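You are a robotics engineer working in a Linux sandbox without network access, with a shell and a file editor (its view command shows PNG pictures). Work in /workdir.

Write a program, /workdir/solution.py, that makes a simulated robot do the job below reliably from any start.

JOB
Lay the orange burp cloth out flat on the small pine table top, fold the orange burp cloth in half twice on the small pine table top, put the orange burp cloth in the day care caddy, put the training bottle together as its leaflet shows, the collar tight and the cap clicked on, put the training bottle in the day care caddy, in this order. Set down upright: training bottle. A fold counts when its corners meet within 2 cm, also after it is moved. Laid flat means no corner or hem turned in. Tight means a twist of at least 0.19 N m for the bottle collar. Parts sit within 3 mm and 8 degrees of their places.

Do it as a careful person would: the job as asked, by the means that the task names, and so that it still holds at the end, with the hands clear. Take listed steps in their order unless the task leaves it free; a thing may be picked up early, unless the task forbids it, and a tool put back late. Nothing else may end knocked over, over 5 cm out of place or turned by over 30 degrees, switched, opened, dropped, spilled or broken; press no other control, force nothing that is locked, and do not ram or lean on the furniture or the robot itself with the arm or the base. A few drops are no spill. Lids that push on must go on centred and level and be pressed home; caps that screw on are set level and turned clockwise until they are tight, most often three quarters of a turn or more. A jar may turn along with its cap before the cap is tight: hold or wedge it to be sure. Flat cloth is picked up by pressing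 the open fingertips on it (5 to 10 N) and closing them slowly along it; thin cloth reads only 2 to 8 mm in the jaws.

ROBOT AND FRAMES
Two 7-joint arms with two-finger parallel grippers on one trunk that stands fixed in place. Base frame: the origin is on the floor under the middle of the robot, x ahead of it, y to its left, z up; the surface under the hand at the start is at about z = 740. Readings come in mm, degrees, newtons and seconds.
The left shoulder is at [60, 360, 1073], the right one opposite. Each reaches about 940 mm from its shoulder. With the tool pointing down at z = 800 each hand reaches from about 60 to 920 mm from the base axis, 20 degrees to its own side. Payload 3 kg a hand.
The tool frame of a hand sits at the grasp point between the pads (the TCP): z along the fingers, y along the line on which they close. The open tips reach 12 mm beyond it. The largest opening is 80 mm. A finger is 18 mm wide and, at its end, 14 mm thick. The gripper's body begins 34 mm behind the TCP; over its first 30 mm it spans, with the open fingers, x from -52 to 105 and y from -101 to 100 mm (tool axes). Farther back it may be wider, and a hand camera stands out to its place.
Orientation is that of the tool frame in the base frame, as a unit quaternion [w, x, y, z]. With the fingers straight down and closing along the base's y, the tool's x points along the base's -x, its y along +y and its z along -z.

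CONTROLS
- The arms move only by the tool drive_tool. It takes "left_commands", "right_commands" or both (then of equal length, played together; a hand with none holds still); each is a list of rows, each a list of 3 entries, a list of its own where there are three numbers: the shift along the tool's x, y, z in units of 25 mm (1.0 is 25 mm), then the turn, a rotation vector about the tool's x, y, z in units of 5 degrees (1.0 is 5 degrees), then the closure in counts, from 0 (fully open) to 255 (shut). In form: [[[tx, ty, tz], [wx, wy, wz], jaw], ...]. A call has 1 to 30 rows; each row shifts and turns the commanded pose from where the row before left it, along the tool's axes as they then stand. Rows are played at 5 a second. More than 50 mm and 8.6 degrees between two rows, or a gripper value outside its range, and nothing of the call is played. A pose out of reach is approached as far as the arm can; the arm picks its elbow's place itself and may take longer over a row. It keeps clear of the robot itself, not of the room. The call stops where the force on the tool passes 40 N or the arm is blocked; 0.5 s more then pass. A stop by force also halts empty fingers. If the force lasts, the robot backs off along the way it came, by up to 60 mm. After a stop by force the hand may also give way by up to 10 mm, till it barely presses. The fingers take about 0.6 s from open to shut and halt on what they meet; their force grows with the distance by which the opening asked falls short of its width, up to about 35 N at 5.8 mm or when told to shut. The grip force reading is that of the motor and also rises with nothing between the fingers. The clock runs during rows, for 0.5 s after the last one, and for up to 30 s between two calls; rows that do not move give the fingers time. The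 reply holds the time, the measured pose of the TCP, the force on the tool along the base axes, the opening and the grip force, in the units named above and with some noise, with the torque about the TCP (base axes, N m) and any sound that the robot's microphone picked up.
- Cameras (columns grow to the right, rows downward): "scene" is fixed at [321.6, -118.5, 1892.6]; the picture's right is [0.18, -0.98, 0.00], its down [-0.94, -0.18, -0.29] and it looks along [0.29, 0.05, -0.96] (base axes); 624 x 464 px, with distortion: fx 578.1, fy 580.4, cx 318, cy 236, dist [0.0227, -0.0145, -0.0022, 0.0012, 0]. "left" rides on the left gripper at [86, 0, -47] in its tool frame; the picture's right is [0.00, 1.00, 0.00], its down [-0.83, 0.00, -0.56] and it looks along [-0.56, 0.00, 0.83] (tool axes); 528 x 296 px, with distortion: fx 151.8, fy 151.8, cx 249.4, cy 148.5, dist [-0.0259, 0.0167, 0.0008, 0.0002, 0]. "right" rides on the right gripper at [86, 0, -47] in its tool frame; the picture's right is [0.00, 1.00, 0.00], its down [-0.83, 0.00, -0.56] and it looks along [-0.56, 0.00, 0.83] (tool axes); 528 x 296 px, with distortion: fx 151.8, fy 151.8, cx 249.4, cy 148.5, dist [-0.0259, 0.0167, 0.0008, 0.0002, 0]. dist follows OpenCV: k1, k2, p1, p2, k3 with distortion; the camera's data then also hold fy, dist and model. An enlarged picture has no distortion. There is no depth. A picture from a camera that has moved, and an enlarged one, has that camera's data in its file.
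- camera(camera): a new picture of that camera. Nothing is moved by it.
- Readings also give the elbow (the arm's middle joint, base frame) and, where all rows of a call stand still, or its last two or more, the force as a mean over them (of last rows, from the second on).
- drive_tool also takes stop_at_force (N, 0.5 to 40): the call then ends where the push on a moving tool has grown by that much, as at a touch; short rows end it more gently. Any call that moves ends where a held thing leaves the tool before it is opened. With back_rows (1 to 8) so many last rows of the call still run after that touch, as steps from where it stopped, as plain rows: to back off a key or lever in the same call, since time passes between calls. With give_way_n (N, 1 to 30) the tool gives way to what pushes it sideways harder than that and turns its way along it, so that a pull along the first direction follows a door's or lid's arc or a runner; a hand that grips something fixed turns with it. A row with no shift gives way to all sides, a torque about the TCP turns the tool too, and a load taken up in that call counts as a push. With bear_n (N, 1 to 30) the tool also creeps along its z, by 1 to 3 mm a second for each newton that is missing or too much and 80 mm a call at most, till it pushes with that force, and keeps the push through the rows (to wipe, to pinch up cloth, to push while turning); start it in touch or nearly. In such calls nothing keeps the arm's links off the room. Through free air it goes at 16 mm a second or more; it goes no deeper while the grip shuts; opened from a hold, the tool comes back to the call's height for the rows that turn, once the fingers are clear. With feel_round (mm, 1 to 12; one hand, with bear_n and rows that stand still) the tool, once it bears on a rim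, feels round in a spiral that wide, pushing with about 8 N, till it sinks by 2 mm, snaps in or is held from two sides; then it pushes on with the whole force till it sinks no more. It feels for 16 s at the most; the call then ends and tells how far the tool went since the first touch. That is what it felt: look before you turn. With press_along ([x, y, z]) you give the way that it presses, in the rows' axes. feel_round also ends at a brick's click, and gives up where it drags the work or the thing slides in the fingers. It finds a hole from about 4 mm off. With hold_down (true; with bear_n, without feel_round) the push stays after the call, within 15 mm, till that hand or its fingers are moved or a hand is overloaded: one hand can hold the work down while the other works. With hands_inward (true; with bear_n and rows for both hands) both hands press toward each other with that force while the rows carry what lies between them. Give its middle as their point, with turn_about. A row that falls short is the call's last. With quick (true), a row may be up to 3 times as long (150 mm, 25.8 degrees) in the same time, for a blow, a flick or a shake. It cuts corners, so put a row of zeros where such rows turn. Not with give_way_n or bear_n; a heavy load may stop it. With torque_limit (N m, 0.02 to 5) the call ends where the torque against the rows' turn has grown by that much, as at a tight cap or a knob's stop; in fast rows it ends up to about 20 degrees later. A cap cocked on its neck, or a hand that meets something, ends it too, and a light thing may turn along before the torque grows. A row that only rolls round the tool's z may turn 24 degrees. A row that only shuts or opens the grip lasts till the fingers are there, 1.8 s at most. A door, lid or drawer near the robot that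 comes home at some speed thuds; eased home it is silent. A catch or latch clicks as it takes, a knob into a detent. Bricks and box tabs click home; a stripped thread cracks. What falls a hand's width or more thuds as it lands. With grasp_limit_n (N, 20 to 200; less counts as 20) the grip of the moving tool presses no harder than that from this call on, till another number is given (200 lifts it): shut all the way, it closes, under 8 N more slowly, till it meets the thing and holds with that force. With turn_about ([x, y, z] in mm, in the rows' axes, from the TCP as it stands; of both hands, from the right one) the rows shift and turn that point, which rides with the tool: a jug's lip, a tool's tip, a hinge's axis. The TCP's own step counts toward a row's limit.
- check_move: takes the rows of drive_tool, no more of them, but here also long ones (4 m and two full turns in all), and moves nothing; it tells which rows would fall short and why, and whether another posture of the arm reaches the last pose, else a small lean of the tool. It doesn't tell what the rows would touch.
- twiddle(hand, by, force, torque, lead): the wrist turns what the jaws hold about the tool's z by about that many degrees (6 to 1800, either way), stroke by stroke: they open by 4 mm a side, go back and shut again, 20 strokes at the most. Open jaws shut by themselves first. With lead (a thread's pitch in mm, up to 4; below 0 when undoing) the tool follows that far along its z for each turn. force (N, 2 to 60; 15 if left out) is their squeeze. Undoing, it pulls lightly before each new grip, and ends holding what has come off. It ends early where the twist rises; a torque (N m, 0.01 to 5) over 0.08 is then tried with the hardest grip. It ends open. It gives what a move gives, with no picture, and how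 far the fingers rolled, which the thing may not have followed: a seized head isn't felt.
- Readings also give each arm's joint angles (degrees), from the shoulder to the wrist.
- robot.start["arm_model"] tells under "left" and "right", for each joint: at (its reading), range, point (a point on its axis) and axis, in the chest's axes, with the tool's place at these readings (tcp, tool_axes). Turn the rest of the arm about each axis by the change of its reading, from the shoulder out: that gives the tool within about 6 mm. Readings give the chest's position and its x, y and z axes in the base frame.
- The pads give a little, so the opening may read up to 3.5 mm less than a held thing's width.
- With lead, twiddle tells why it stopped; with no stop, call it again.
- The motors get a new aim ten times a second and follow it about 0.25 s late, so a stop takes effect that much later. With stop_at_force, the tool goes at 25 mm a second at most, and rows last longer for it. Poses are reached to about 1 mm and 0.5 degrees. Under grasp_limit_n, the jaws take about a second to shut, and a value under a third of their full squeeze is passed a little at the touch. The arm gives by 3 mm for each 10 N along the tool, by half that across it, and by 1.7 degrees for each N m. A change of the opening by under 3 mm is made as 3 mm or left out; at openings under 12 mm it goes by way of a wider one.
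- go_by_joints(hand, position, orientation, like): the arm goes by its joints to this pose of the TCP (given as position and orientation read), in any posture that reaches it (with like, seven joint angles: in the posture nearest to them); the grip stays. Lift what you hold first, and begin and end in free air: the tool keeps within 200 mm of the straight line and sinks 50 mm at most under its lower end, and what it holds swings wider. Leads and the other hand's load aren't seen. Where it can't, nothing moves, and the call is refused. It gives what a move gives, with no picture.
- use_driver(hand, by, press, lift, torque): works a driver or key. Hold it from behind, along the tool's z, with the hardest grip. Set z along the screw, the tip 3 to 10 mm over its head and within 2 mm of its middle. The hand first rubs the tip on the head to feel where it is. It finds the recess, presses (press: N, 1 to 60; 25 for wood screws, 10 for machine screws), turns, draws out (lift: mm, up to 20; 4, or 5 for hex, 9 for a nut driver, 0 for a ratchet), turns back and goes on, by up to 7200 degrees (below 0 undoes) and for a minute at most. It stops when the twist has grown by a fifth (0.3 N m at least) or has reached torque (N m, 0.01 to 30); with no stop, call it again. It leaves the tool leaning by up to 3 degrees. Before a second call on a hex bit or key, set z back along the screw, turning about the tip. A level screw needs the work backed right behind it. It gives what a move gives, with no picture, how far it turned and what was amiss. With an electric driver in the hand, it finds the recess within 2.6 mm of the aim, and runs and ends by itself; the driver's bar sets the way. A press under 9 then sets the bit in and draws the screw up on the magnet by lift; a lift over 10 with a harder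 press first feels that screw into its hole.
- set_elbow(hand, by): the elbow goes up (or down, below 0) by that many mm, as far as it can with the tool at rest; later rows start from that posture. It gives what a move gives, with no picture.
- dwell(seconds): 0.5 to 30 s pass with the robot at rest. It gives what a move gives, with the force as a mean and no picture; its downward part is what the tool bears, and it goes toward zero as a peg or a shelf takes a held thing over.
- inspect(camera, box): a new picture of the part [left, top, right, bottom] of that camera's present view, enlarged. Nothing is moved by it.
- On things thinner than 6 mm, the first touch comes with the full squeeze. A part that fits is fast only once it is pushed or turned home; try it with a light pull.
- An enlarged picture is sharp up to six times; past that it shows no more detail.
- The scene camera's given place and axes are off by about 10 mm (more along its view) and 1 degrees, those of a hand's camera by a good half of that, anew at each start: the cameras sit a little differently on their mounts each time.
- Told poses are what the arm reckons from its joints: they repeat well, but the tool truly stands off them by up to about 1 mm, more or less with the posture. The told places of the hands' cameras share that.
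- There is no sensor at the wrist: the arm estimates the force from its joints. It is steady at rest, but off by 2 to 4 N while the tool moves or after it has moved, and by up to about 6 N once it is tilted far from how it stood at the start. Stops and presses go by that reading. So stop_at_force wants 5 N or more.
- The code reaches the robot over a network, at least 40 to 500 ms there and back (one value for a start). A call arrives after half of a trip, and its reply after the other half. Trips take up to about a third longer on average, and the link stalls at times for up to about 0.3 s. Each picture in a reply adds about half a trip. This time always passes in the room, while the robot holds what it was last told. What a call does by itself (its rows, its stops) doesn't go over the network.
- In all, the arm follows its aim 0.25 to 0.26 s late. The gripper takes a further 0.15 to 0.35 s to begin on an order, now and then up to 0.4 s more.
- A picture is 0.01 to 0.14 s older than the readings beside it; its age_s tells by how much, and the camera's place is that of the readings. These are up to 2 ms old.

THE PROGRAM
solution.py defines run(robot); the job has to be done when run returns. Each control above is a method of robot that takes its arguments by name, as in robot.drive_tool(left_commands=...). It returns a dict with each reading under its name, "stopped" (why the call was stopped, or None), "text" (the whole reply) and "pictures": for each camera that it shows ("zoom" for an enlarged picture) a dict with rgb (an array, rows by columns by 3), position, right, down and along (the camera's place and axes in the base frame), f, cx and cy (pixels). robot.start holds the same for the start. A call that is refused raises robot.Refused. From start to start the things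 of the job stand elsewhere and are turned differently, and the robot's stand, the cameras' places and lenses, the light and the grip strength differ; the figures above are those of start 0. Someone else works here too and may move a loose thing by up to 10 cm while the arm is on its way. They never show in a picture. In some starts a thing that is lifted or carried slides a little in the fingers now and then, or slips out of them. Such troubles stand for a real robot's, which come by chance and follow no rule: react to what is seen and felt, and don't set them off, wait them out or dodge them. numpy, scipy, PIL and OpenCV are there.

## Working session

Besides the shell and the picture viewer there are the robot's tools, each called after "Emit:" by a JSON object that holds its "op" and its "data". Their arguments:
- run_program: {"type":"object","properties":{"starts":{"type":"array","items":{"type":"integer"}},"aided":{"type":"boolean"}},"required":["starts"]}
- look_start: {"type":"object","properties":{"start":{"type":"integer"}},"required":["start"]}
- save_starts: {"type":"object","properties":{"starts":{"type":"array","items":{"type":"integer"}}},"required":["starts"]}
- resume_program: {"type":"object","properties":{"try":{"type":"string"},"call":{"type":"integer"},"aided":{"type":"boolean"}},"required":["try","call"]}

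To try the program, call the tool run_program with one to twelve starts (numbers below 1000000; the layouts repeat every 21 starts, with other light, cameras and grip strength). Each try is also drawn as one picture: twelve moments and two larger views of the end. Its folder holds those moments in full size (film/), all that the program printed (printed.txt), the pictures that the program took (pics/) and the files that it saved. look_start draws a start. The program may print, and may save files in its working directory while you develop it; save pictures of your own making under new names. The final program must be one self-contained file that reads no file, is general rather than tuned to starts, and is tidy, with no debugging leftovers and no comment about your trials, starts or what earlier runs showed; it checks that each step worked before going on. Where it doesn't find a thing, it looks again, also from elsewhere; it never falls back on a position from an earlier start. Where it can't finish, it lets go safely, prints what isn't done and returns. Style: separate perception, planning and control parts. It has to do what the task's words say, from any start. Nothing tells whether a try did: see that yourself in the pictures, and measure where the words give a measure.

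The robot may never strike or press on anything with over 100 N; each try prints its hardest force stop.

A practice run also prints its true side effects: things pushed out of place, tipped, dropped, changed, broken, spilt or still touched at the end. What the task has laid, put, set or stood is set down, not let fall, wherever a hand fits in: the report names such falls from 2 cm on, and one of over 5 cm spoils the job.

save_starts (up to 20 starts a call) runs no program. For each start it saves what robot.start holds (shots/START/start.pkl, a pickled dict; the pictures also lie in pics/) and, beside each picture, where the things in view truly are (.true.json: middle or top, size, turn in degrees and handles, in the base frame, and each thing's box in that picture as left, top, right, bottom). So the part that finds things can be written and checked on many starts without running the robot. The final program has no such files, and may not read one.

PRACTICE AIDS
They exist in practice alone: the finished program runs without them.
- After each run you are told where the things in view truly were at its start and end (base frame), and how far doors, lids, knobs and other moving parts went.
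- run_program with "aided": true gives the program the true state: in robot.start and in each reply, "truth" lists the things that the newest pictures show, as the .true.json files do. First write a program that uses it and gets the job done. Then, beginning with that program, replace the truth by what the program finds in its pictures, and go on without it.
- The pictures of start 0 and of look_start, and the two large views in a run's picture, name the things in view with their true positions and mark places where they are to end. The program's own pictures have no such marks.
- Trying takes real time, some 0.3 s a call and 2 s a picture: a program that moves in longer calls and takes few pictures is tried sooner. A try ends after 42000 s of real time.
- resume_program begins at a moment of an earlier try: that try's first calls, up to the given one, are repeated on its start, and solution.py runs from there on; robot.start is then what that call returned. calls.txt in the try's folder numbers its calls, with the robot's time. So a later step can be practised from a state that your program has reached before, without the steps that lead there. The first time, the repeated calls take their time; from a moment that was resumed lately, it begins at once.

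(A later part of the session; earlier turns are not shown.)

```bash
cd /workdir; wc -l src/*.py; cat runs/111_start218/steps.log | tail -80; grep -n "passed its limit" runs/111_start228/calls.log | head
```

```text
  115 src/10_base.py
  103 src/20_control.py
  222 src/30_vision.py
  257 src/40_things.py
  313 src/50_planning.py
  150 src/60_station.py
  226 src/70_cloth.py
  260 src/80_bottle.py
   31 src/90_run.py
 1677 total
30 find_upright ((nipple 740.00)) [ 448.2 -349.5] [1108.2  345.5] -> ([613.4 129.2] 0.57) (err [0.4 1.2] tz 740.00 tilt 0)
30 find_upright ((collar 740.00)) [ 448.2 -349.5] [1108.2  345.5] -> ([646.4 212.5] 0.44) (err [0.4 2.5] tz 740.00 tilt 0)
30 find_upright ((cap 740.00)) [ 448.2 -349.5] [1108.2  345.5] -> ([816.9 133.2] 0.61) (err [1.9 1.2] tz 740.00 tilt 0)
34 find_upright ((name band 740.00)) [696.4  89.7] [737.4 130.7] -> ([715.4 107.7] 0.83) (err [-0.6 -0.3] tz 740.00 tilt 0)
34 hover_over left name band (0 7 -7 14 -14 20 -20 27 34) -> [715.4 107.7 763.   34.1   0.    0. ]
38 take left name band -> [715.4 107.7 763.   34.1   0.    0. ]
38 plan_parking name band -> [713.2 130.5]
44 set_down name band [713.2 130.5] 0.00 51.87 -> None
45 find_upright ((name band 740.00)) [693.2 110.5] [734.2 151.5] -> ([714.4 130.5] 0.85) (err [-0.6 -0.5] tz 740.00 tilt 0)
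45 shift name band -> None
48 clear_cloth_zone -> None
48 KEEP cleared 48
51 find_cloth [ 808.2 -132. ] [440.  467.5] -> 0.577 Box[ 722.3 -162.6][369.2 241.7]-11.2 [[642,-262],[882,-304],[795,-56],[563,-17]] TRUE [[638,-267,741],[879,-307,746],[805,-46,741],[561,-10,742]] top 776 0.6 gaps [244, 247, 435]
52 find_cloth [ 722.3 -162.6] [229.6 179.5] -> 0.591 Box[ 723.4 -160.7][366.9 247.9]-9.8 [[640,-267],[884,-307],[801,-48],[563,-13]] TRUE [[638,-267,741],[879,-307,746],[805,-46,741],[561,-10,742]] top 776 0.6 gaps [244, 247, 435]
62 press 0.00 -> True
73 find_cloth [ 618.2 -114.4] [181. 231.] -> None TRUE [[638,-278,741],[896,-225,741],[754,84,751],[507,22,741]] top 767 0.84 gaps [263, 255, 461]
76 find_cloth [ 808.2 -132. ] [440.  467.5] -> 0.791 Box[ 702.4 -104.3][254.3 373.8]23.6 [[639,-275],[888,-227],[754,78],[513,16]] TRUE [[638,-278,741],[896,-225,741],[754,84,751],[507,22,741]] top 767 0.84 gaps [263, 255, 461]
77 find_cloth [ 702.4 -104.3] [216.3 247.2] -> 0.810 Box[ 702.4 -103.7][256.8 377.8]23.5 [[638,-277],[891,-227],[753,85],[511,18]] TRUE [[638,-278,741],[896,-225,741],[754,84,751],[507,22,741]] top 767 0.84 gaps [263, 255, 461]
90 press 0.00 -> True
101 find_cloth [ 618.2 -114.4] [181. 231.] -> 0.934 Box[ 625.2 -115.4][278. 370.]0.0 [[490,-300],[759,-298],[748,70],[491,60]] TRUE [[488,-304,741],[762,-302,741],[752,72,741],[489,64,741]] top 755 0.96 gaps [274, 263, 459]
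113 press 0.00 -> True
124 find_cloth [ 618.2 -114.4] [181. 231.] -> 0.968 Box[ 623.6 -114.4][279.1 374.4]-0.3 [[487,-296],[754,-302],[753,68],[485,72]] TRUE [[485,-299,741],[758,-304,741],[755,72,741],[482,75,741]] top 747 0.98 gaps [273, 273, 469]
124 lay_flat -> None
124 KEEP flat 124
136 press 48.00 -> True
138 pinch 48.00 -> True
139 find_hem [618.3  39.3] 179.66 16.00 -> 115.06
139 find_hem [618.3  39.3] -0.34 16.00 -> 110.31
139 pinched_evenly left -> False
149 find_cloth [ 808.2 -132. ] [440.  467.5] -> 0.966 Box[ 619.1 -113.8][280.4 371.7]-1.4 [[478,-291],[744,-303],[752,61],[485,65]] TRUE [[477,-293,741],[751,-307,741],[757,68,741],[480,71,741]] top 748 1.0 gaps [274, 277, 465]
150 find_cloth [ 619.1 -113.8] [169.7 214.2] -> 0.976 Box[ 619.7 -113.9][281.4 377.7]-1.0 [[478,-291],[748,-305],[754,64],[482,68]] TRUE [[477,-293,741],[751,-307,741],[757,68,741],[480,71,741]] top 748 1.0 gaps [274, 277, 465]
162 press 0.00 -> True
173 find_cloth [ 618.2 -114.4] [181. 231.] -> 0.973 Box[ 621.2 -113.4][278. 380.]0.0 [[485,-298],[751,-303],[753,69],[483,69]] TRUE [[482,-301,741],[755,-306,741],[756,74,741],[480,71,741]] top 746 1.0 gaps [273, 276, 467]
173 lay_flat -> None
173 KEEP flat 173
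185 press 48.00 -> True
187 pinch 48.00 -> True
188 find_hem [616.6  37.2] 180.00 16.00 -> 115.02
188 find_hem [616.6  37.2] 0.00 16.00 -> 110.20
188 pinched_evenly left -> False
198 find_cloth [ 808.2 -132. ] [440.  467.5] -> 0.973 Box[ 617.5 -114.4][277.9 377. ]-2.8 [[475,-295],[738,-307],[756,59],[488,67]] TRUE [[472,-295,741],[741,-311,741],[762,64,741],[484,75,741]] top 749 1.0 gaps [269, 278, 464]
199 find_cloth [ 617.5 -114.4] [172.9 220. ] -> 0.979 Box[ 617.4 -113.6][277.7 382.5]-2.2 [[475,-292],[738,-309],[760,62],[487,73]] TRUE [[472,-295,741],[741,-311,741],[762,64,741],[484,75,741]] top 749 1.0 gaps [269, 278, 464]
211 press 0.00 -> True
222 find_cloth [ 618.2 -114.4] [181. 231.] -> 0.992 Box[ 622.6 -111.5][281.1 378.2]-0.3 [[484,-298],[754,-301],[757,66],[485,72]] TRUE [[483,-301,741],[757,-304,741],[760,68,741],[481,74,741]] top 746 1.0 gaps [274, 279, 468]
222 lay_flat -> None
222 KEEP flat 222
234 press 48.00 -> True
239 pinch 48.00 -> True
240 find_hem [619.3  37.8] 179.65 16.00 -> 113.31
240 find_hem [619.3  37.8] -0.35 16.00 -> 111.12
240 pinched_evenly left -> False
250 find_cloth [ 808.2 -132. ] [440.  467.5] -> 0.968 Box[ 619.4 -113.7][277.9 376.6]-1.2 [[478,-293],[744,-304],[756,58],[485,65]] TRUE [[477,-298,741],[749,-308,741],[759,67,741],[481,72,741]] top 748 1.0 gaps [272, 278, 465]
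251 find_cloth [ 619.4 -113.7] [168.  216.2] -> 0.985 Box[ 619.5 -113.1][279.8 380.4]-1.2 [[478,-297],[746,-306],[757,62],[483,68]] TRUE [[477,-298,741],[749,-308,741],[759,67,741],[481,72,741]] top 748 1.0 gaps [272, 278, 465]
251 lay_flat -> None
251 KEEP flat 251
263 press 48.00 -> True
268 pinch 48.00 -> True
269 find_hem [617.2  34.4] 178.79 16.00 -> 115.06
269 find_hem [617.2  34.4] -1.21 16.00 -> 110.66
269 pinched_evenly left -> False
279 find_cloth [ 808.2 -132. ] [440.  467.5] -> 0.980 Box[ 618.6 -113.5][278.  378.3]0.5 [[484,-301],[752,-300],[747,62],[480,63]] TRUE [[483,-305,741],[757,-303,741],[753,69,741],[474,69,741]] top 746 1.0 gaps [274, 279, 467]
280 find_cloth [ 618.6 -113.5] [165.7 215.4] -> 0.992 Box[ 618.6 -112.1][279.6 380.9]0.7 [[484,-302],[755,-301],[751,65],[477,66]] TRUE [[483,-305,741],[757,-303,741],[753,69,741],[474,69,741]] top 746 1.0 gaps [274, 279, 467]
280 lay_flat -> None
280 KEEP flat 280
292 press 48.00 -> True
297 pinch 48.00 -> True
298 find_hem [612.8  34.3] 180.69 16.00 -> 115.88
298 find_hem [612.8  34.3] 0.69 16.00 -> 110.06
298 pinched_evenly left -> False
308 find_cloth [ 808.2 -132. ] [440.  467.5] -> 0.963 Box[ 611.3 -114.3][277.1 380.3]0.9 [[477,-295],[740,-303],[741,65],[472,60]] TRUE [[476,-302,741],[748,-306,741],[745,73,741],[466,66,741]] top 748 1.0 gaps [272, 279, 467]
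309 find_cloth [ 611.3 -114.3] [166.5 217.2] -> 0.990 Box[ 611.7 -113.9][280.8 385.2]0.8 [[476,-299],[745,-305],[743,69],[470,63]] TRUE [[476,-302,741],[748,-306,741],[745,73,741],[466,66,741]] top 748 1.0 gaps [272, 279, 467]
321 press 0.00 -> True
332 find_cloth [ 618.2 -114.4] [181. 231.] -> 0.992 Box[ 617.7 -112.4][279. 384.]0.0 [[483,-299],[746,-304],[752,71],[478,70]] TRUE [[482,-302,741],[749,-306,741],[755,73,741],[475,73,741]] top 749 1.0 gaps [267, 280, 468]
344 press 0.00 -> True
355 find_cloth [ 618.2 -114.4] [181. 231.] -> 0.996 Box[ 620.4 -110.1][279.6 383.4]-0.2 [[484,-300],[754,-300],[753,70],[483,71]] TRUE [[482,-302,741],[757,-303,741],[755,73,741],[479,73,741]] top 746 1.0 gaps [275, 276, 468]
355 lay_flat -> None
355 KEEP flat 355
355 ! fold_once the cloth could not be pinched up evenly
355 > let_go
363 let_go -> None
163:122 203.5 drive_tool {'bear_n': 5} l[2] [610.0, 98.1, 753.8] F[-1.3, -0.7, 1.1] Tz-0.18 w0.0 g32.2 E[327, 303, 1253] r[2] [336.0, -150.9, 756.0] F[-0.7, 0.7, 0.7] Tz-0.1 w0.0 g32.5 E[194, -244, 1347] J[44, 18, -6, 154, -32, 20, -21] ["left joints allow a turn about the tool's z of: [180.0, -220.0]", "right joints allow a turn about the tool's z of: [210.0, -200.0]", 'stopped in row 2 (right hand): the force on the tool passed its limit at 60 N (the readings are from after the stop); the commande']
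```

```bash
cd /workdir; cat src/70_cloth.py
```

```text
# ======================================================================================
# The job: the cloth
# ======================================================================================

STRIP_SIZE = CLOTH_SIZE * [0.5, 1.0]
FOLDED_SIZE = CLOTH_SIZE / 2
STRIP_OVERHANG, STACK_OVERHANG = 14.0, 19.5


class ClothWork:
    """Spreads the cloth, folds it twice and lays it into the caddy."""

    def __init__(self, station):
        self.station, self.arms, self.eyes, self.scene = station, station.arms, station.eyes, station.scene
        self.cloth = None

    # ---------------------------------------------------------------- looking at it and sliding it

    def look(self, expected=None, yaw=0.0, distance=340.0):
        """Measures the cloth from above: close up where it is expected, else from high over the table."""
        table, places = self.scene.table, self.scene.places
        self.station.rest(LEFT)
        if expected is not None:
            half = (expected.high - expected.low) / 2 + 45
            view = self.station.look_down(RIGHT, expected.centre, distance, yaw, 22.0, expected.centre, half)
            self.cloth = find_cloth(view, expected.centre, half, places)
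            if self.cloth is not None:
                return self.cloth
        x, y = max(self.scene.front + 230, 500.0), table.centre[1]
        for lookout in ((x, y), (x - 100, y), (x + 80, y), (x, y - 150), (x, y + 150)):
            view = self.station.look_down(RIGHT, lookout, 440.0, 0.0, 20.0)
            rough = find_cloth(view, table.centre, TABLE_SIZE / 2 + [80, 0], places)
            if rough is not None:
                centre, half = rough.box.centre, (rough.box.high - rough.box.low) / 2 + 25
                self.cloth = find_cloth(self.eyes.look(RIGHT, centre, half), centre, half, places) or rough
                return self.cloth
        raise Trouble("the cloth was not found")

    def press(self, starts, opening):
        """Sets the fingertips on the cloth, unless a last look shows that it has moved; returns whether it did."""
        for hand in (RIGHT, LEFT):
            if hand in starts:
                self.station.travel(hand, pose(starts[hand], HOVER_Z, starts[hand][3], starts[hand][4:]), opening)
            else:
                self.station.rest(hand)
        if any(cloth_has_moved(self.eyes.look(hand), self.cloth, start[:2]) for hand, start in starts.items()):
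            return False
        self.arms.move_together({hand: shifted(start, dz=36) for hand, start in starts.items()}, step=25.0)
        self.arms.try_move({hand: [shifted(start, dz=12)] for hand, start in starts.items()}, step=8.0)
        for hand in starts:
            self.station.touch_down(hand, ON_CLOTH_Z - 15)
        return True

    def slide(self, ways, opening, step):
        """Presses on the cloth at the first pose of each way and slides it through the others."""
        if not self.press({hand: way[0] for hand, way in ways.items()}, opening):
            return
        self.arms.hold(ways, 2, bear_n=5)
        for leg in range(1, len(next(iter(ways.values())))):
            goals = {hand: [pose(way[leg], self.arms.pose(hand)[2], way[leg][3], way[leg][4:])] for hand, way in ways.items()}
            self.arms.try_move(goals, step=step, turn=4.0, bear_n=5)
        self.station.lift(ways, HOVER_Z - ON_CLOTH_Z)

    # ---------------------------------------------------------------- spreading it

    def lies_flat(self, least_area):
        corners = self.cloth.corners
        sides = np.linalg.norm(np.roll(corners, -1, axis=0) - corners, axis=1)
        diagonals = np.linalg.norm(corners[:2] - corners[2:], axis=1)
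        return (self.cloth.area > least_area * CLOTH_SIZE.prod() and np.abs(sides - np.tile(CLOTH_SIZE, 2)).max() < 8
                and diagonals.min() > np.linalg.norm(CLOTH_SIZE) - 10)

    def lay_flat(self):
        """Pulls opposite corners apart, one diagonal at a time, till the cloth lies flat where it is to be folded."""
        flat = plan_flat_cloth(self.scene)
        self.look()
        for pulls in range(9):
            misses = np.linalg.norm(self.cloth.corners - flat.corners, axis=1)
            if self.lies_flat(0.96 if pulls < 3 else 0.94) and misses.max() < 25 and self.cloth.box.low[1] > flat.low[1] - 9:
                return
            self.slide(plan_spreading(self.scene, self.cloth, flat), 0.0, 6.0)
            self.look(flat, distance=380.0)
        raise Trouble("the cloth did not come to lie flat")

    # ---------------------------------------------------------------- folding it

    def pinch(self, hands, opening):
        """Closes the fingertips along the cloth that they press on; returns whether all hands hold some of it."""
        self.arms.hold(hands, 3, bear_n=11, grasp_limit_n=200)
        for _ in range(4):
            widths = [*np.arange(opening - 8, 1, -8.0), 0.0, 0.0, 0.0, 0.0]
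            self.arms.drive({hand: [((0, 0, 0), (0, 0, 0), width) for width in widths] for hand in hands}, bear_n=11)
            opening = max(self.arms.opening(hand) for hand in hands)
            if opening < 4:
                break
        return all(0.6 < self.arms.opening(hand) < 9 for hand in hands)

    def pinched_evenly(self, hand):
        """Whether the two halves reach equally far from the pinch, with no pleat in either."""
        here, view = self.arms.pose(hand), self.eyes.look(hand)
        start = here[:2] + 14 * heading(here[3])
        near, far = (find_hem(view, start, self.cloth.box.yaw + turn, 16.0) for turn in (180.0, 0.0))
        return near + far > 227.5 and -2 < far - near < 13

    def fold_once(self):
        """Lifts the cloth by its middle line and lays the two hanging halves down on each other."""
        for _ in range(5):
            ways = plan_first_fold(self.scene, self.cloth)
            if self.press({hand: way[0] for hand, way in ways.items()}, 48.0):
                if self.pinch(ways, 48.0) and all(self.pinched_evenly(hand) for hand in ways):
                    break
                self.arms.set_opening(ways, 64.0, rows=3, bear_n=5)
                self.station.lift(ways, HOVER_Z - ON_CLOTH_Z)
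            self.lay_flat()
        else:
            raise Trouble("the cloth could not be pinched up evenly")
        self.arms.try_move({hand: [shifted(way[0], dz=10)] for hand, way in ways.items()}, step=5.0)
        for leg in range(1, len(ways[RIGHT]) - 1):
            self.arms.try_move({hand: [way[leg]] for hand, way in ways.items()}, step=14.0)
        self.arms.set_opening(ways, 14.0)
        self.arms.try_move({hand: way[-1:] for hand, way in ways.items()}, step=6.0)
        self.station.lift(ways, 130.0)
        self.check_fold(self.look(Box(self.cloth.box.centre + [10, 0], STRIP_SIZE)), STRIP_SIZE)

    @staticmethod
    def check_fold(cloth, size):
        if np.abs(np.sort(cloth.box.size) - size).max() > 20 or cloth.area < 0.85 * size.prod():
            raise Trouble("the corners of the fold do not meet")

    def turn_to_edge(self, turn, wanted):
        """Turns the cloth by about that angle so that it lies lengthways, its near hems as far as wanted over the edge."""
        length, y = self.cloth.box.size.max(), max(self.scene.caddy.high[1] + 135, -110.0)
        pivot = np.array([self.scene.front + max(length / 2, 150.0), max(y, self.scene.caddy.high[1] + length / 2 + 30)])
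        for _ in range(6):
            box = self.cloth.box
            lengthways = box.yaw + (0.0 if box.size[0] > box.size[1] else 90.0)
            turn = wrap(-lengthways, turn, 180.0)
            goal = np.array([self.scene.front - wanted + box.size.max() / 2, y])
            if abs(turn) < 20:
                overhang = self.measure_overhang()
                if abs(turn) < 2.5 and abs(overhang - wanted) < 2.5 and abs(box.centre[1] - y) < 20:
                    return overhang
                goal[0] = box.centre[0] + overhang - wanted
            way = [(box.centre, 0.0)] + [(pivot, 0.1 * turn), (pivot, turn)] * int(abs(turn) >= 20) + [(goal, turn)]
            self.slide({RIGHT: [pose(xy, ON_CLOTH_Z, yaw) for xy, yaw in way]}, 78.0, 8.0 if abs(turn) >= 20 else 3.0)
            turn = turn if np.linalg.norm(self.arms.pose(RIGHT)[:2] - box.centre) < 1 else 0.0
            self.look(Box(goal, np.sort(box.size)[::-1]), 90.0, 280.0)
        raise Trouble("the cloth could not be brought to the table's edge")

    def measure_overhang(self):
        """How far the hems stand out over the front edge, seen from straight above it."""
        box = self.cloth.box
        edge = np.array([self.scene.front, box.centre[1]])
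        view = self.station.look_down(RIGHT, np.maximum(edge, [270, -999]), 230.0, 90.0, 22.0, edge, np.array([60, 135]))
        self.scene.table.centre[0] += find_front_edge(view, self.scene.table, edge[1]) - self.scene.front
        return find_hem(view, np.array([self.scene.front + 60, edge[1]]), 180.0, 100.0) - 60

    def scoop(self, x, y):
        """Grips the hems over the edge at x from below and above; returns where the fingertips are, or None."""
        for roll in (25.0, 22.0, 19.0, 16.0):
            tips = plan_scoop(x, y, roll)
            way = [scooping(tip, roll, FULL_OPENING) for tip in tips]
            self.station.travel(RIGHT, way[0], FULL_OPENING)
            if self.arms.can_follow(RIGHT, [shifted(p, dx=-4) for p in way]):
                break
        else:
            raise Trouble("the table's front edge is out of reach")
        self.arms.move(RIGHT, way[1], step=20.0)
        if self.arms.try_move({RIGHT: way[2:]}, step=7.0, stop_at_force=12.0) is None:
            widths = list(np.linspace(FULL_OPENING, 0, 9)[1:])
            self.arms.follow({RIGHT: [scooping(tips[-1], roll, w) for w in [FULL_OPENING] * 2 + widths]},
                             widths + [0.0, 0.0], grasp_limit_n=200)
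            if 1.0 < self.arms.opening(RIGHT) < 9.0:
                return tips[-1]
            self.arms.set_opening([RIGHT], max(30.0, self.arms.opening(RIGHT)))
        here = self.arms.pose(RIGHT)
        self.arms.try_move({RIGHT: [shifted(here, dx=-6), shifted(here, dx=min(-6.0, way[0][0] - here[0]), dz=15),
                                    way[0]]}, step=10.0)
        return None

    def scoop_at_edge(self, turn, wanted, corner, aside):
        """Turns the hems to the edge and grips them that far left of a corner; returns the tips and the overhang."""
        for margin in (0.0, 2.0, 3.0):
            overhang = self.turn_to_edge(turn, wanted)
            held = self.scoop(self.scene.front - margin, self.cloth.corners[corner, 1] + aside)
            if held is not None:
                return held, overhang
            turn = 0.0
            self.look(self.cloth.box, 90.0, 280.0)
        raise Trouble("the cloth's hems could not be gripped")

    def fold_again(self):
        """Takes one end of the strip and rolls it over onto the other end."""
        held, overhang = self.scoop_at_edge(90.0, STRIP_OVERHANG, 0, 56.0)
        far_corner = self.cloth.corners[1]
        goal = np.array([far_corner[0] - overhang - 14, far_corner[1] + 53, TABLE_Z + 16])
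        self.arms.try_move({RIGHT: plan_second_fold(held, goal)}, step=16.0, turn=7.0)
        self.arms.set_opening([RIGHT], 50.0, rows=2)
        self.arms.try_move({RIGHT: [shifted(self.arms.pose(RIGHT), dx=48)]}, step=7.0)
        self.station.lift([RIGHT], 100.0)
        self.check_fold(self.look(Box(far_corner + [-93, 68], FOLDED_SIZE[::-1]), 90.0, 280.0), FOLDED_SIZE)

    def fold(self):
        self.fold_once()
        self.fold_again()

    # ---------------------------------------------------------------- packing it

    def pack(self):
        """Takes the folded cloth by all its hems, so that they stay together, and lays it into the caddy."""
        self.station.locate_caddy()
        held, overhang = self.scoop_at_edge(180.0, STACK_OVERHANG, 3, -52.0)
        up = [scooping(held + [ahead, 0, rise], roll)
              for ahead, rise, roll in ((10, 50, 10), (60, 120, 0), (130, 175, 0), (150, 250, 0))]
        self.arms.try_move({RIGHT: up}, step=16.0)
        way = plan_laying_in(self.scene.caddy, FOLDED_SIZE[1] - overhang - 7.5)
        self.arms.straighten_right_arm()
        self.arms.move(RIGHT, way[0], step=25.0)
        self.arms.straighten_right_arm()
        self.arms.try_move({RIGHT: way[1:-1]}, step=12.0)
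        self.arms.set_opening([RIGHT], 44.0)
        self.arms.try_move({RIGHT: way[-1:]}, step=7.0)
        self.station.lift([RIGHT], 150.0)
        self.check_fold(self.station.look_into_caddy(), FOLDED_SIZE)
```

```bash
cd /workdir; cat src/10_base.py src/20_control.py src/60_station.py src/90_run.py
```

```text
"""Fold the burp cloth, assemble the training bottle and pack both into the day care caddy.

Millimetres, degrees and newtons in the base frame throughout. A hand's pose is the vector
(x, y, z, yaw, lean_x, lean_y): the fingers point down, are turned by yaw about the vertical,
and the wrist then leans toward (lean_x, lean_y) by that vector's length.
"""
from contextlib import suppress
from dataclasses import dataclass
from functools import cached_property
from itertools import combinations, product

import cv2
import numpy as np
from scipy import ndimage, optimize
from scipy.spatial.transform import Rotation

LEFT, RIGHT = "left", "right"
TABLE_Z = 740.0
TIP = 12.0
FULL_OPENING = 80.0
SHOULDER = {LEFT: np.array([60.0, 360.0, 1073.0]), RIGHT: np.array([60.0, -360.0, 1073.0])}
CAMERA_ON_TOOL = np.array([86.0, 0.0, -47.0])
CAMERA_AXES = np.array([[0.0, 1.0, 0.0], [-0.827, 0.0, -0.562], [-0.562, 0.0, 0.827]])
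TCP_IN_CAMERA = np.array([0.0, 44.7, 87.2])
PADS_IN_CAMERA, PAD_SPACING = np.array([-0.3, 42.2, 85.9]), 87.6
BEYOND_FINGERS, WHOLE_PICTURE = 0.26, 2.0


class Trouble(Exception):
    """A step did not have its intended effect."""


class Dropped(Trouble):
    """What a hand held has slipped out of it."""


# ======================================================================================
# Geometry
# ======================================================================================

def unit(vector):
    return np.asarray(vector, float) / np.linalg.norm(vector)


def heading(angle):
    return np.array([np.cos(np.radians(angle)), np.sin(np.radians(angle))])


def bearing(vector):
    return np.degrees(np.arctan2(vector[1], vector[0]))


def wrap(angle, around=0.0, period=360.0):
    return (angle - around + period / 2) % period - period / 2 + around


def turned(points, angle):
    """Level points (..., 2) turned about the origin."""
    cos, sin = heading(angle)
    return np.asarray(points, float) @ np.array([[cos, sin], [-sin, cos]])


def pose(xy, z, yaw=0.0, lean=(0.0, 0.0)):
    return np.array([xy[0], xy[1], z, yaw, lean[0], lean[1]], float)


def shifted(start, dx=0.0, dy=0.0, dz=0.0):
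    return start + np.array([dx, dy, dz, 0.0, 0.0, 0.0])


def leaning(lean):
    return Rotation.from_rotvec([-lean[1], lean[0], 0.0], degrees=True).as_matrix()


def tool_axes(hand_pose):
    """The tool's x, y and z axes as columns."""
    turn = Rotation.from_euler("z", hand_pose[3], degrees=True).as_matrix()
    return leaning(hand_pose[4:6]) @ turn @ np.diag([-1.0, 1.0, -1.0])


def middle_yaw(hand, xy):
    """The middle of the wrist's range of turn when the hand is over xy."""
    return bearing(np.asarray(xy)[:2] - SHOULDER[hand][:2]) + (45.0 if hand == RIGHT else -45.0)


def pose_from_reading(hand, position, quaternion):
    axes = Rotation.from_quat(np.roll(quaternion, -1)).as_matrix()
    up = -axes[:, 2]
    lean = np.degrees(np.arctan2(np.hypot(up[0], up[1]), up[2])) * heading(bearing(up))
    yaw = bearing(-(leaning(lean).T @ axes)[:, 0])
    return pose(position, position[2], wrap(yaw, middle_yaw(hand, position)), lean)


def camera_over(target, distance, yaw, tilt):
    """The pose that puts the hand camera straight over target, the tool tilted to bring it into view."""
    result = pose(target, 0.0, yaw, tilt * heading(yaw))
    result[:3] = np.asarray(target, float) + [0.0, 0.0, distance] - tool_axes(result) @ CAMERA_ON_TOOL
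    return result


def tool_points(model, angles):
    """The TCP and a point on each of the tool's axes, in the chest's frame, at these joint angles."""
    points = np.vstack([model["tcp"], model["tcp"] + 100 * np.array(model["tool_axes"])])
    for angle, at, axis, point in reversed(list(zip(angles, model["at"], model["axis"], model["point"]))):
        points = Rotation.from_rotvec(np.multiply(axis, angle - at), degrees=True).apply(points - point) + point
    return points


def twisted_posture(model, angles, twist):
    """The joint angles that keep the tool in place and have the third joint as near to twist as they can."""
    low, high = np.transpose(model["range"])
    start = tool_points(model, angles)
    guess = np.clip(angles + (twist - angles[2]) * np.array([-1, 0, 1, 0, 0, 0, 0]), low + 3, high - 3)
    return optimize.least_squares(lambda trial: np.r_[(tool_points(model, trial) - start).ravel(), trial[2] - twist],
                                  guess, bounds=(low + 2, high - 2)).x.tolist()


# ======================================================================================
# Control
# ======================================================================================

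class Arms:
    """Drives the hands through poses and keeps the latest readings."""

    ROWS_PER_CALL = 30

    def __init__(self, robot):
        self.robot = robot
        self.readings = dict(robot.start)
        self.asked_opening = {LEFT: FULL_OPENING, RIGHT: FULL_OPENING}

    def pose(self, hand):
        return pose_from_reading(hand, self.readings[hand + "_position"], self.readings[hand + "_orientation"])

    def opening(self, hand):
        return self.readings[hand + "_width"]

    @staticmethod
    def command(shift, turn, opening):
        return [(np.asarray(shift) / 25).tolist(), (np.asarray(turn) / 5).tolist(),
                float(np.clip(255 * (1 - opening / FULL_OPENING), 0, 255))]

    def drive(self, steps, **options):
        """Plays steps, hand -> [(shift, turn, opening)] in the tool's axes; returns why it stopped, or None."""
        for first in range(0, len(next(iter(steps.values()))), self.ROWS_PER_CALL):
            commands = {}
            for hand, rows in steps.items():
                rows = rows[first:first + self.ROWS_PER_CALL]
                commands[hand + "_commands"] = [self.command(*row) for row in rows]
                self.asked_opening[hand] = rows[-1][2]
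            self.readings.update(self.robot.drive_tool(**commands, **options))
            if "left the tool" in (self.readings["stopped"] or ""):
                raise Dropped("something slipped out of a hand")
            if self.readings["stopped"]:
                return self.readings["stopped"]
        return None

    def steps_along(self, hand, track, openings=None):
        track = [self.pose(hand), *track]
        axes = [tool_axes(p) for p in track]
        return [(axes[i].T @ (track[i + 1][:3] - track[i][:3]),
                 Rotation.from_matrix(axes[i].T @ axes[i + 1]).as_rotvec(degrees=True),
                 self.asked_opening[hand] if openings is None else openings[i])
                for i in range(len(track) - 1)]

    def can_follow(self, hand, track):
        rows = [self.command(*step) for step in self.steps_along(hand, track)]
        return "fall short" not in self.robot.check_move(**{hand + "_commands": rows})["text"]

    def follow(self, tracks, openings=None, **options):
        """Plays one row for each pose of the tracks, hand -> [pose]."""
        return self.drive({hand: self.steps_along(hand, track, openings) for hand, track in tracks.items()}, **options)

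    def try_move(self, ways, step=40.0, turn=8.0, rest=0, **options):
        """Moves the hands together along straight lines through their waypoints, hand -> [pose]."""
        tracks = {hand: [self.pose(hand)] for hand in ways}
        for goals in zip(*ways.values()):
            changes = [goal - track[-1] for goal, track in zip(goals, tracks.values())]
            count = int(np.ceil(max(max(np.linalg.norm(c[:3]) / step, (abs(c[3]) + np.hypot(*c[4:])) / turn, 1)
                                    for c in changes)))
            for change, track in zip(changes, tracks.values()):
                track.extend([track[-1] + change * i / count for i in range(1, count + 1)])
        return self.follow({hand: track[1:] + track[-1:] * rest for hand, track in tracks.items()}, **options)

    def is_at(self, goals, tolerance):
        misses = [self.pose(hand) - goal for hand, goal in goals.items()]
        return all(np.linalg.norm(miss[:3]) < tolerance and np.linalg.norm(miss[3:]) < tolerance + 1 for miss in misses)

    def move_together(self, goals, step=40.0, tolerance=3.0, **options):
        """Moves the hands straight to their goals, hand -> pose; raises Trouble if they do not get there."""
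        for _ in range(3):
            stopped = self.try_move({hand: [goal] for hand, goal in goals.items()}, step, **options)
            if self.is_at(goals, tolerance):
                return
            if stopped and "reach" not in stopped:
                break
        raise Trouble(f"a hand did not get where it was sent ({stopped or 'out of reach'})")

    def move(self, hand, *way, step=40.0, **options):
        for index, goal in enumerate(way, 1):
            if index == len(way) or not self.is_at({hand: goal}, 3.0):
                self.move_together({hand: goal}, step, **options)

    def straighten_right_arm(self, twist=-5.0):
        """Undoes, high in the air, the twist that the upper arm gathers and that would swing the elbow at the wall."""
        angles = self.readings["right_joint angles"]
        if self.pose(RIGHT)[2] > 930 and abs(angles[2] - twist) > 8:
            like = twisted_posture(self.robot.start["arm_model"][RIGHT], angles, twist)
            with suppress(self.robot.Refused):
                self.readings.update(self.robot.go_by_joints(hand=RIGHT, position=self.readings["right_position"],
                                                             orientation=self.readings["right_orientation"], like=like))

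    def hold(self, hands, rows, **options):
        """Rows that stand still, e.g. to let a press build up."""
        return self.drive({h: [((0, 0, 0), (0, 0, 0), self.asked_opening[h])] * rows for h in hands}, **options)

    def set_opening(self, hands, opening, rows=1, **options):
        return self.drive({h: [((0, 0, 0), (0, 0, 0), opening)] * rows for h in hands}, **options)


# ======================================================================================
# The job: looking around and moving about
# ======================================================================================

class Station:
    """The robot at its table, with what it knows of the scene."""

    def __init__(self, robot):
        self.arms = Arms(robot)
        self.eyes = Eyes(robot, self.arms)
        self.scene = None
        self.load = {LEFT: None, RIGHT: None}

    def travel(self, hand, goal, opening=None, step=40.0):
        load = self.load[hand]
        widest = max(self.arms.opening(hand), opening or 0.0)
        route = plan_route(self.scene, hand, self.arms.pose(hand), goal, hand_boxes(widest, load), [load])
        if opening is not None:
            self.arms.asked_opening[hand] = opening
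        if hand == RIGHT:
            self.arms.straighten_right_arm()
            for waypoint in route[:-1]:
                if not self.arms.is_at({hand: waypoint}, 3.0):
                    self.arms.move(hand, waypoint, step=step)
                    self.arms.straighten_right_arm()
            route = route[-1:]
        self.arms.move(hand, *route, step=step)

    def rest(self, *hands):
        for hand in hands:
            if np.linalg.norm(self.arms.pose(hand) - REST[hand]) > 10:
                self.travel(hand, REST[hand])

    def look_down(self, hand, camera_xy, distance, yaw, tilt, *window):
        self.travel(hand, plan_lookout(hand, camera_xy, distance, yaw, tilt), FULL_OPENING)
        return self.eyes.look(hand, *window)

    def calibrate(self):
        """Learns both hand cameras; returns the views taken for that."""
        hands, pictures = {LEFT: 210.0, RIGHT: -190.0}, {LEFT: [], RIGHT: []}
        self.arms.move_together({hand: pose(self.arms.pose(hand), SAFE_Z) for hand in hands})
        for yaw, tilt in ((0, 22), (-55, 22), (0, 0), (55, 22)):
            self.arms.move_together({hand: camera_over([470.0, y, TABLE_Z], 390.0, yaw, tilt)
                                     for hand, y in hands.items()}, rest=1)
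            for hand in hands:
                pictures[hand].append(self.eyes.picture(hand))
        return [view for hand in hands for view in self.eyes.calibrate(hand, pictures[hand])]

    def survey(self):
        views = self.calibrate()
        self.arms.move(LEFT, REST[LEFT])
        table = self.search("table", find_table, views, [(540, -100), (400, 0)], 390.0, 15.0)
        x, y = max(table.low[0] + 130, 440.0), table.centre[1]
        leaflet = self.search("leaflet", lambda seen: find_leaflet(seen[-1:], table), [],
                              [(x, y), (x + 60, y + 60), (x, y - 80)], 390.0, 0.0)
        self.scene = Scene(table, Box(table.centre, np.zeros(2)), leaflet, {})
        self.locate_caddy()
        self.rest(RIGHT)
        self.locate_parts(PARTS)

    def search(self, name, finder, views, lookouts, distance, tilt):
        """Runs finder on the views at hand, then with more that the right hand takes from high up."""
        for lookout in [None] * bool(views) + lookouts:
            if lookout is not None:
                self.arms.try_move({RIGHT: [camera_over([*lookout, TABLE_Z], distance, 0.0, tilt)]}, rest=1)
                views = views + [self.eyes.look(RIGHT)]
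            found = finder(views)
            if found is not None:
                return found
        raise Trouble(f"the {name} was not found")

    def locate_caddy(self):
        table = self.scene.table
        for along, across in ((200, 170), (140, 260), (260, 240)):
            view = self.look_down(RIGHT, np.maximum(table.low + [along, across], [480, -420]), 390.0, 0.0, 22.0)
            caddy = find_caddy([view], table)
            if caddy is not None:
                self.scene.caddy = caddy
                return
        raise Trouble("the caddy was not found")

    def look_into_caddy(self):
        """The cloth as it lies in the caddy."""
        caddy = self.scene.caddy
        for along in (0.3, 0.0, 0.5):
            view = self.look_down(RIGHT, caddy.point(along, 0), 300.0, 90.0, 22.0, caddy.centre, CADDY_SIZE / 2 + 10)
            cloth = find_cloth(view, caddy.centre, CADDY_SIZE / 2 + 10, {}, CADDY_FLOOR_Z + 6)
            if cloth is not None and caddy.distance(cloth.outline).max() < 0:
                return cloth
        raise Trouble("the cloth does not lie in the caddy")

    def locate_parts(self, parts):
        """Finds upright parts on the table with the left hand's camera, from more sides while one is missing."""
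        table, missing = self.scene.table, list(parts)
        low, high = table.low + [0, 250], table.high + [-60, 10]
        for lookouts in (((170, -170), (340, -170)), ((120, -20), (400, -40)), ((150, -400), (300, -380))):
            views = [self.look_down(LEFT, (table.low[0] + along, table.high[1] + across), 400.0, -90.0, 20.0,
                                    (table.low[0] + along, table.high[1] + across - 40), np.array([280, 210]))
                     for along, across in lookouts]
            for part in list(missing):
                if self.note_part(views, part, low, high, 0.35):
                    missing.remove(part)
            if not missing:
                return
        raise Trouble(f"the {missing[0].name} was not found standing on the table")

    def note_part(self, views, part, low, high, least):
        """Notes where a part stands if the views show it well enough between these corners; returns whether they do."""
        scene, marks = self.scene, self.scene.marks(part)
        taken = [scene.places[COLLAR]] if part is CAP and COLLAR in scene.places else []
        place, score = find_upright(views, marks, low, high, taken=taken)
        if score < (least if marks[0][0] is part else 0.6 * least):
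            return False
        scene.places[part] = place
        if scene.ring_z(part):
            scene.handles = find_handles(views, place, scene.ring_z(part))
        return True

    def sight(self, hand, part):
        """Looks from where the hand is at the place of a part; returns whether it stands there, and notes just where."""
        place = self.scene.places[part]
        view = self.eyes.look(hand, place, 62.0, (TABLE_Z, TABLE_Z + part.height))
        return self.note_part([view], part, place - 20, place + 21, 0.3)

    def touch_down(self, hand, lowest, force=5.0, step=1.5):
        """Lowers a hand till it touches something or its TCP is at lowest; returns whether it touched."""
        here = self.arms.pose(hand)
        goal = pose(here, lowest, here[3], here[4:])
        return self.arms.try_move({hand: [goal]}, step=step, stop_at_force=force) is not None

    def lift(self, hands, by, step=30.0):
        """Takes the push off slowly, then goes straight up."""
        poses = {hand: self.arms.pose(hand) for hand in hands}
        self.arms.try_move({hand: [shifted(p, dz=10)] for hand, p in poses.items()}, step=5.0)
        self.arms.try_move({hand: [shifted(p, dz=by)] for hand, p in poses.items()}, step=step)

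    def let_go(self):
        """Sets down whatever the hands hold and takes them clear."""
        for hand in (LEFT, RIGHT):
            with suppress(Trouble):
                if self.arms.asked_opening[hand] == 0 and self.arms.opening(hand) > 0.6:
                    self.touch_down(hand, TABLE_Z + TIP + 5, force=6.0, step=5.0)
                    self.arms.set_opening([hand], min(self.arms.opening(hand) + 20, FULL_OPENING))
            with suppress(Trouble):
                self.load[hand] = None
                self.lift([hand], max(10.0, 980.0 - self.arms.pose(hand)[2]))
                if self.scene:
                    self.rest(hand)


# ======================================================================================
# The job
# ======================================================================================

STEPS = ("lay the cloth out flat", "fold the cloth in half twice", "put the cloth in the caddy",
         "put the bottle together", "put the bottle in the caddy")


def do_job(station, done):
    """Does the steps in their order and adds each one to done once it has been seen to have worked."""
    station.survey()
    cloth, bottle = ClothWork(station), BottleWork(station)
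    bottle.clear_cloth_zone()
    for step, action in zip(STEPS, (cloth.lay_flat, cloth.fold, cloth.pack, bottle.assemble, bottle.pack)):
        action()
        done.append(step)
    station.rest(LEFT, RIGHT)


def run(robot):
    station, done = Station(robot), []
    try:
        do_job(station, done)
    except (Trouble, robot.Refused) as trouble:
        with suppress(robot.Refused):
            station.let_go()
        print(f"Stopped: {trouble}.")
    left = [step for step in STEPS if step not in done]
    print("Not done: " + "; ".join(left) + "." if left else "The job is done.")
```

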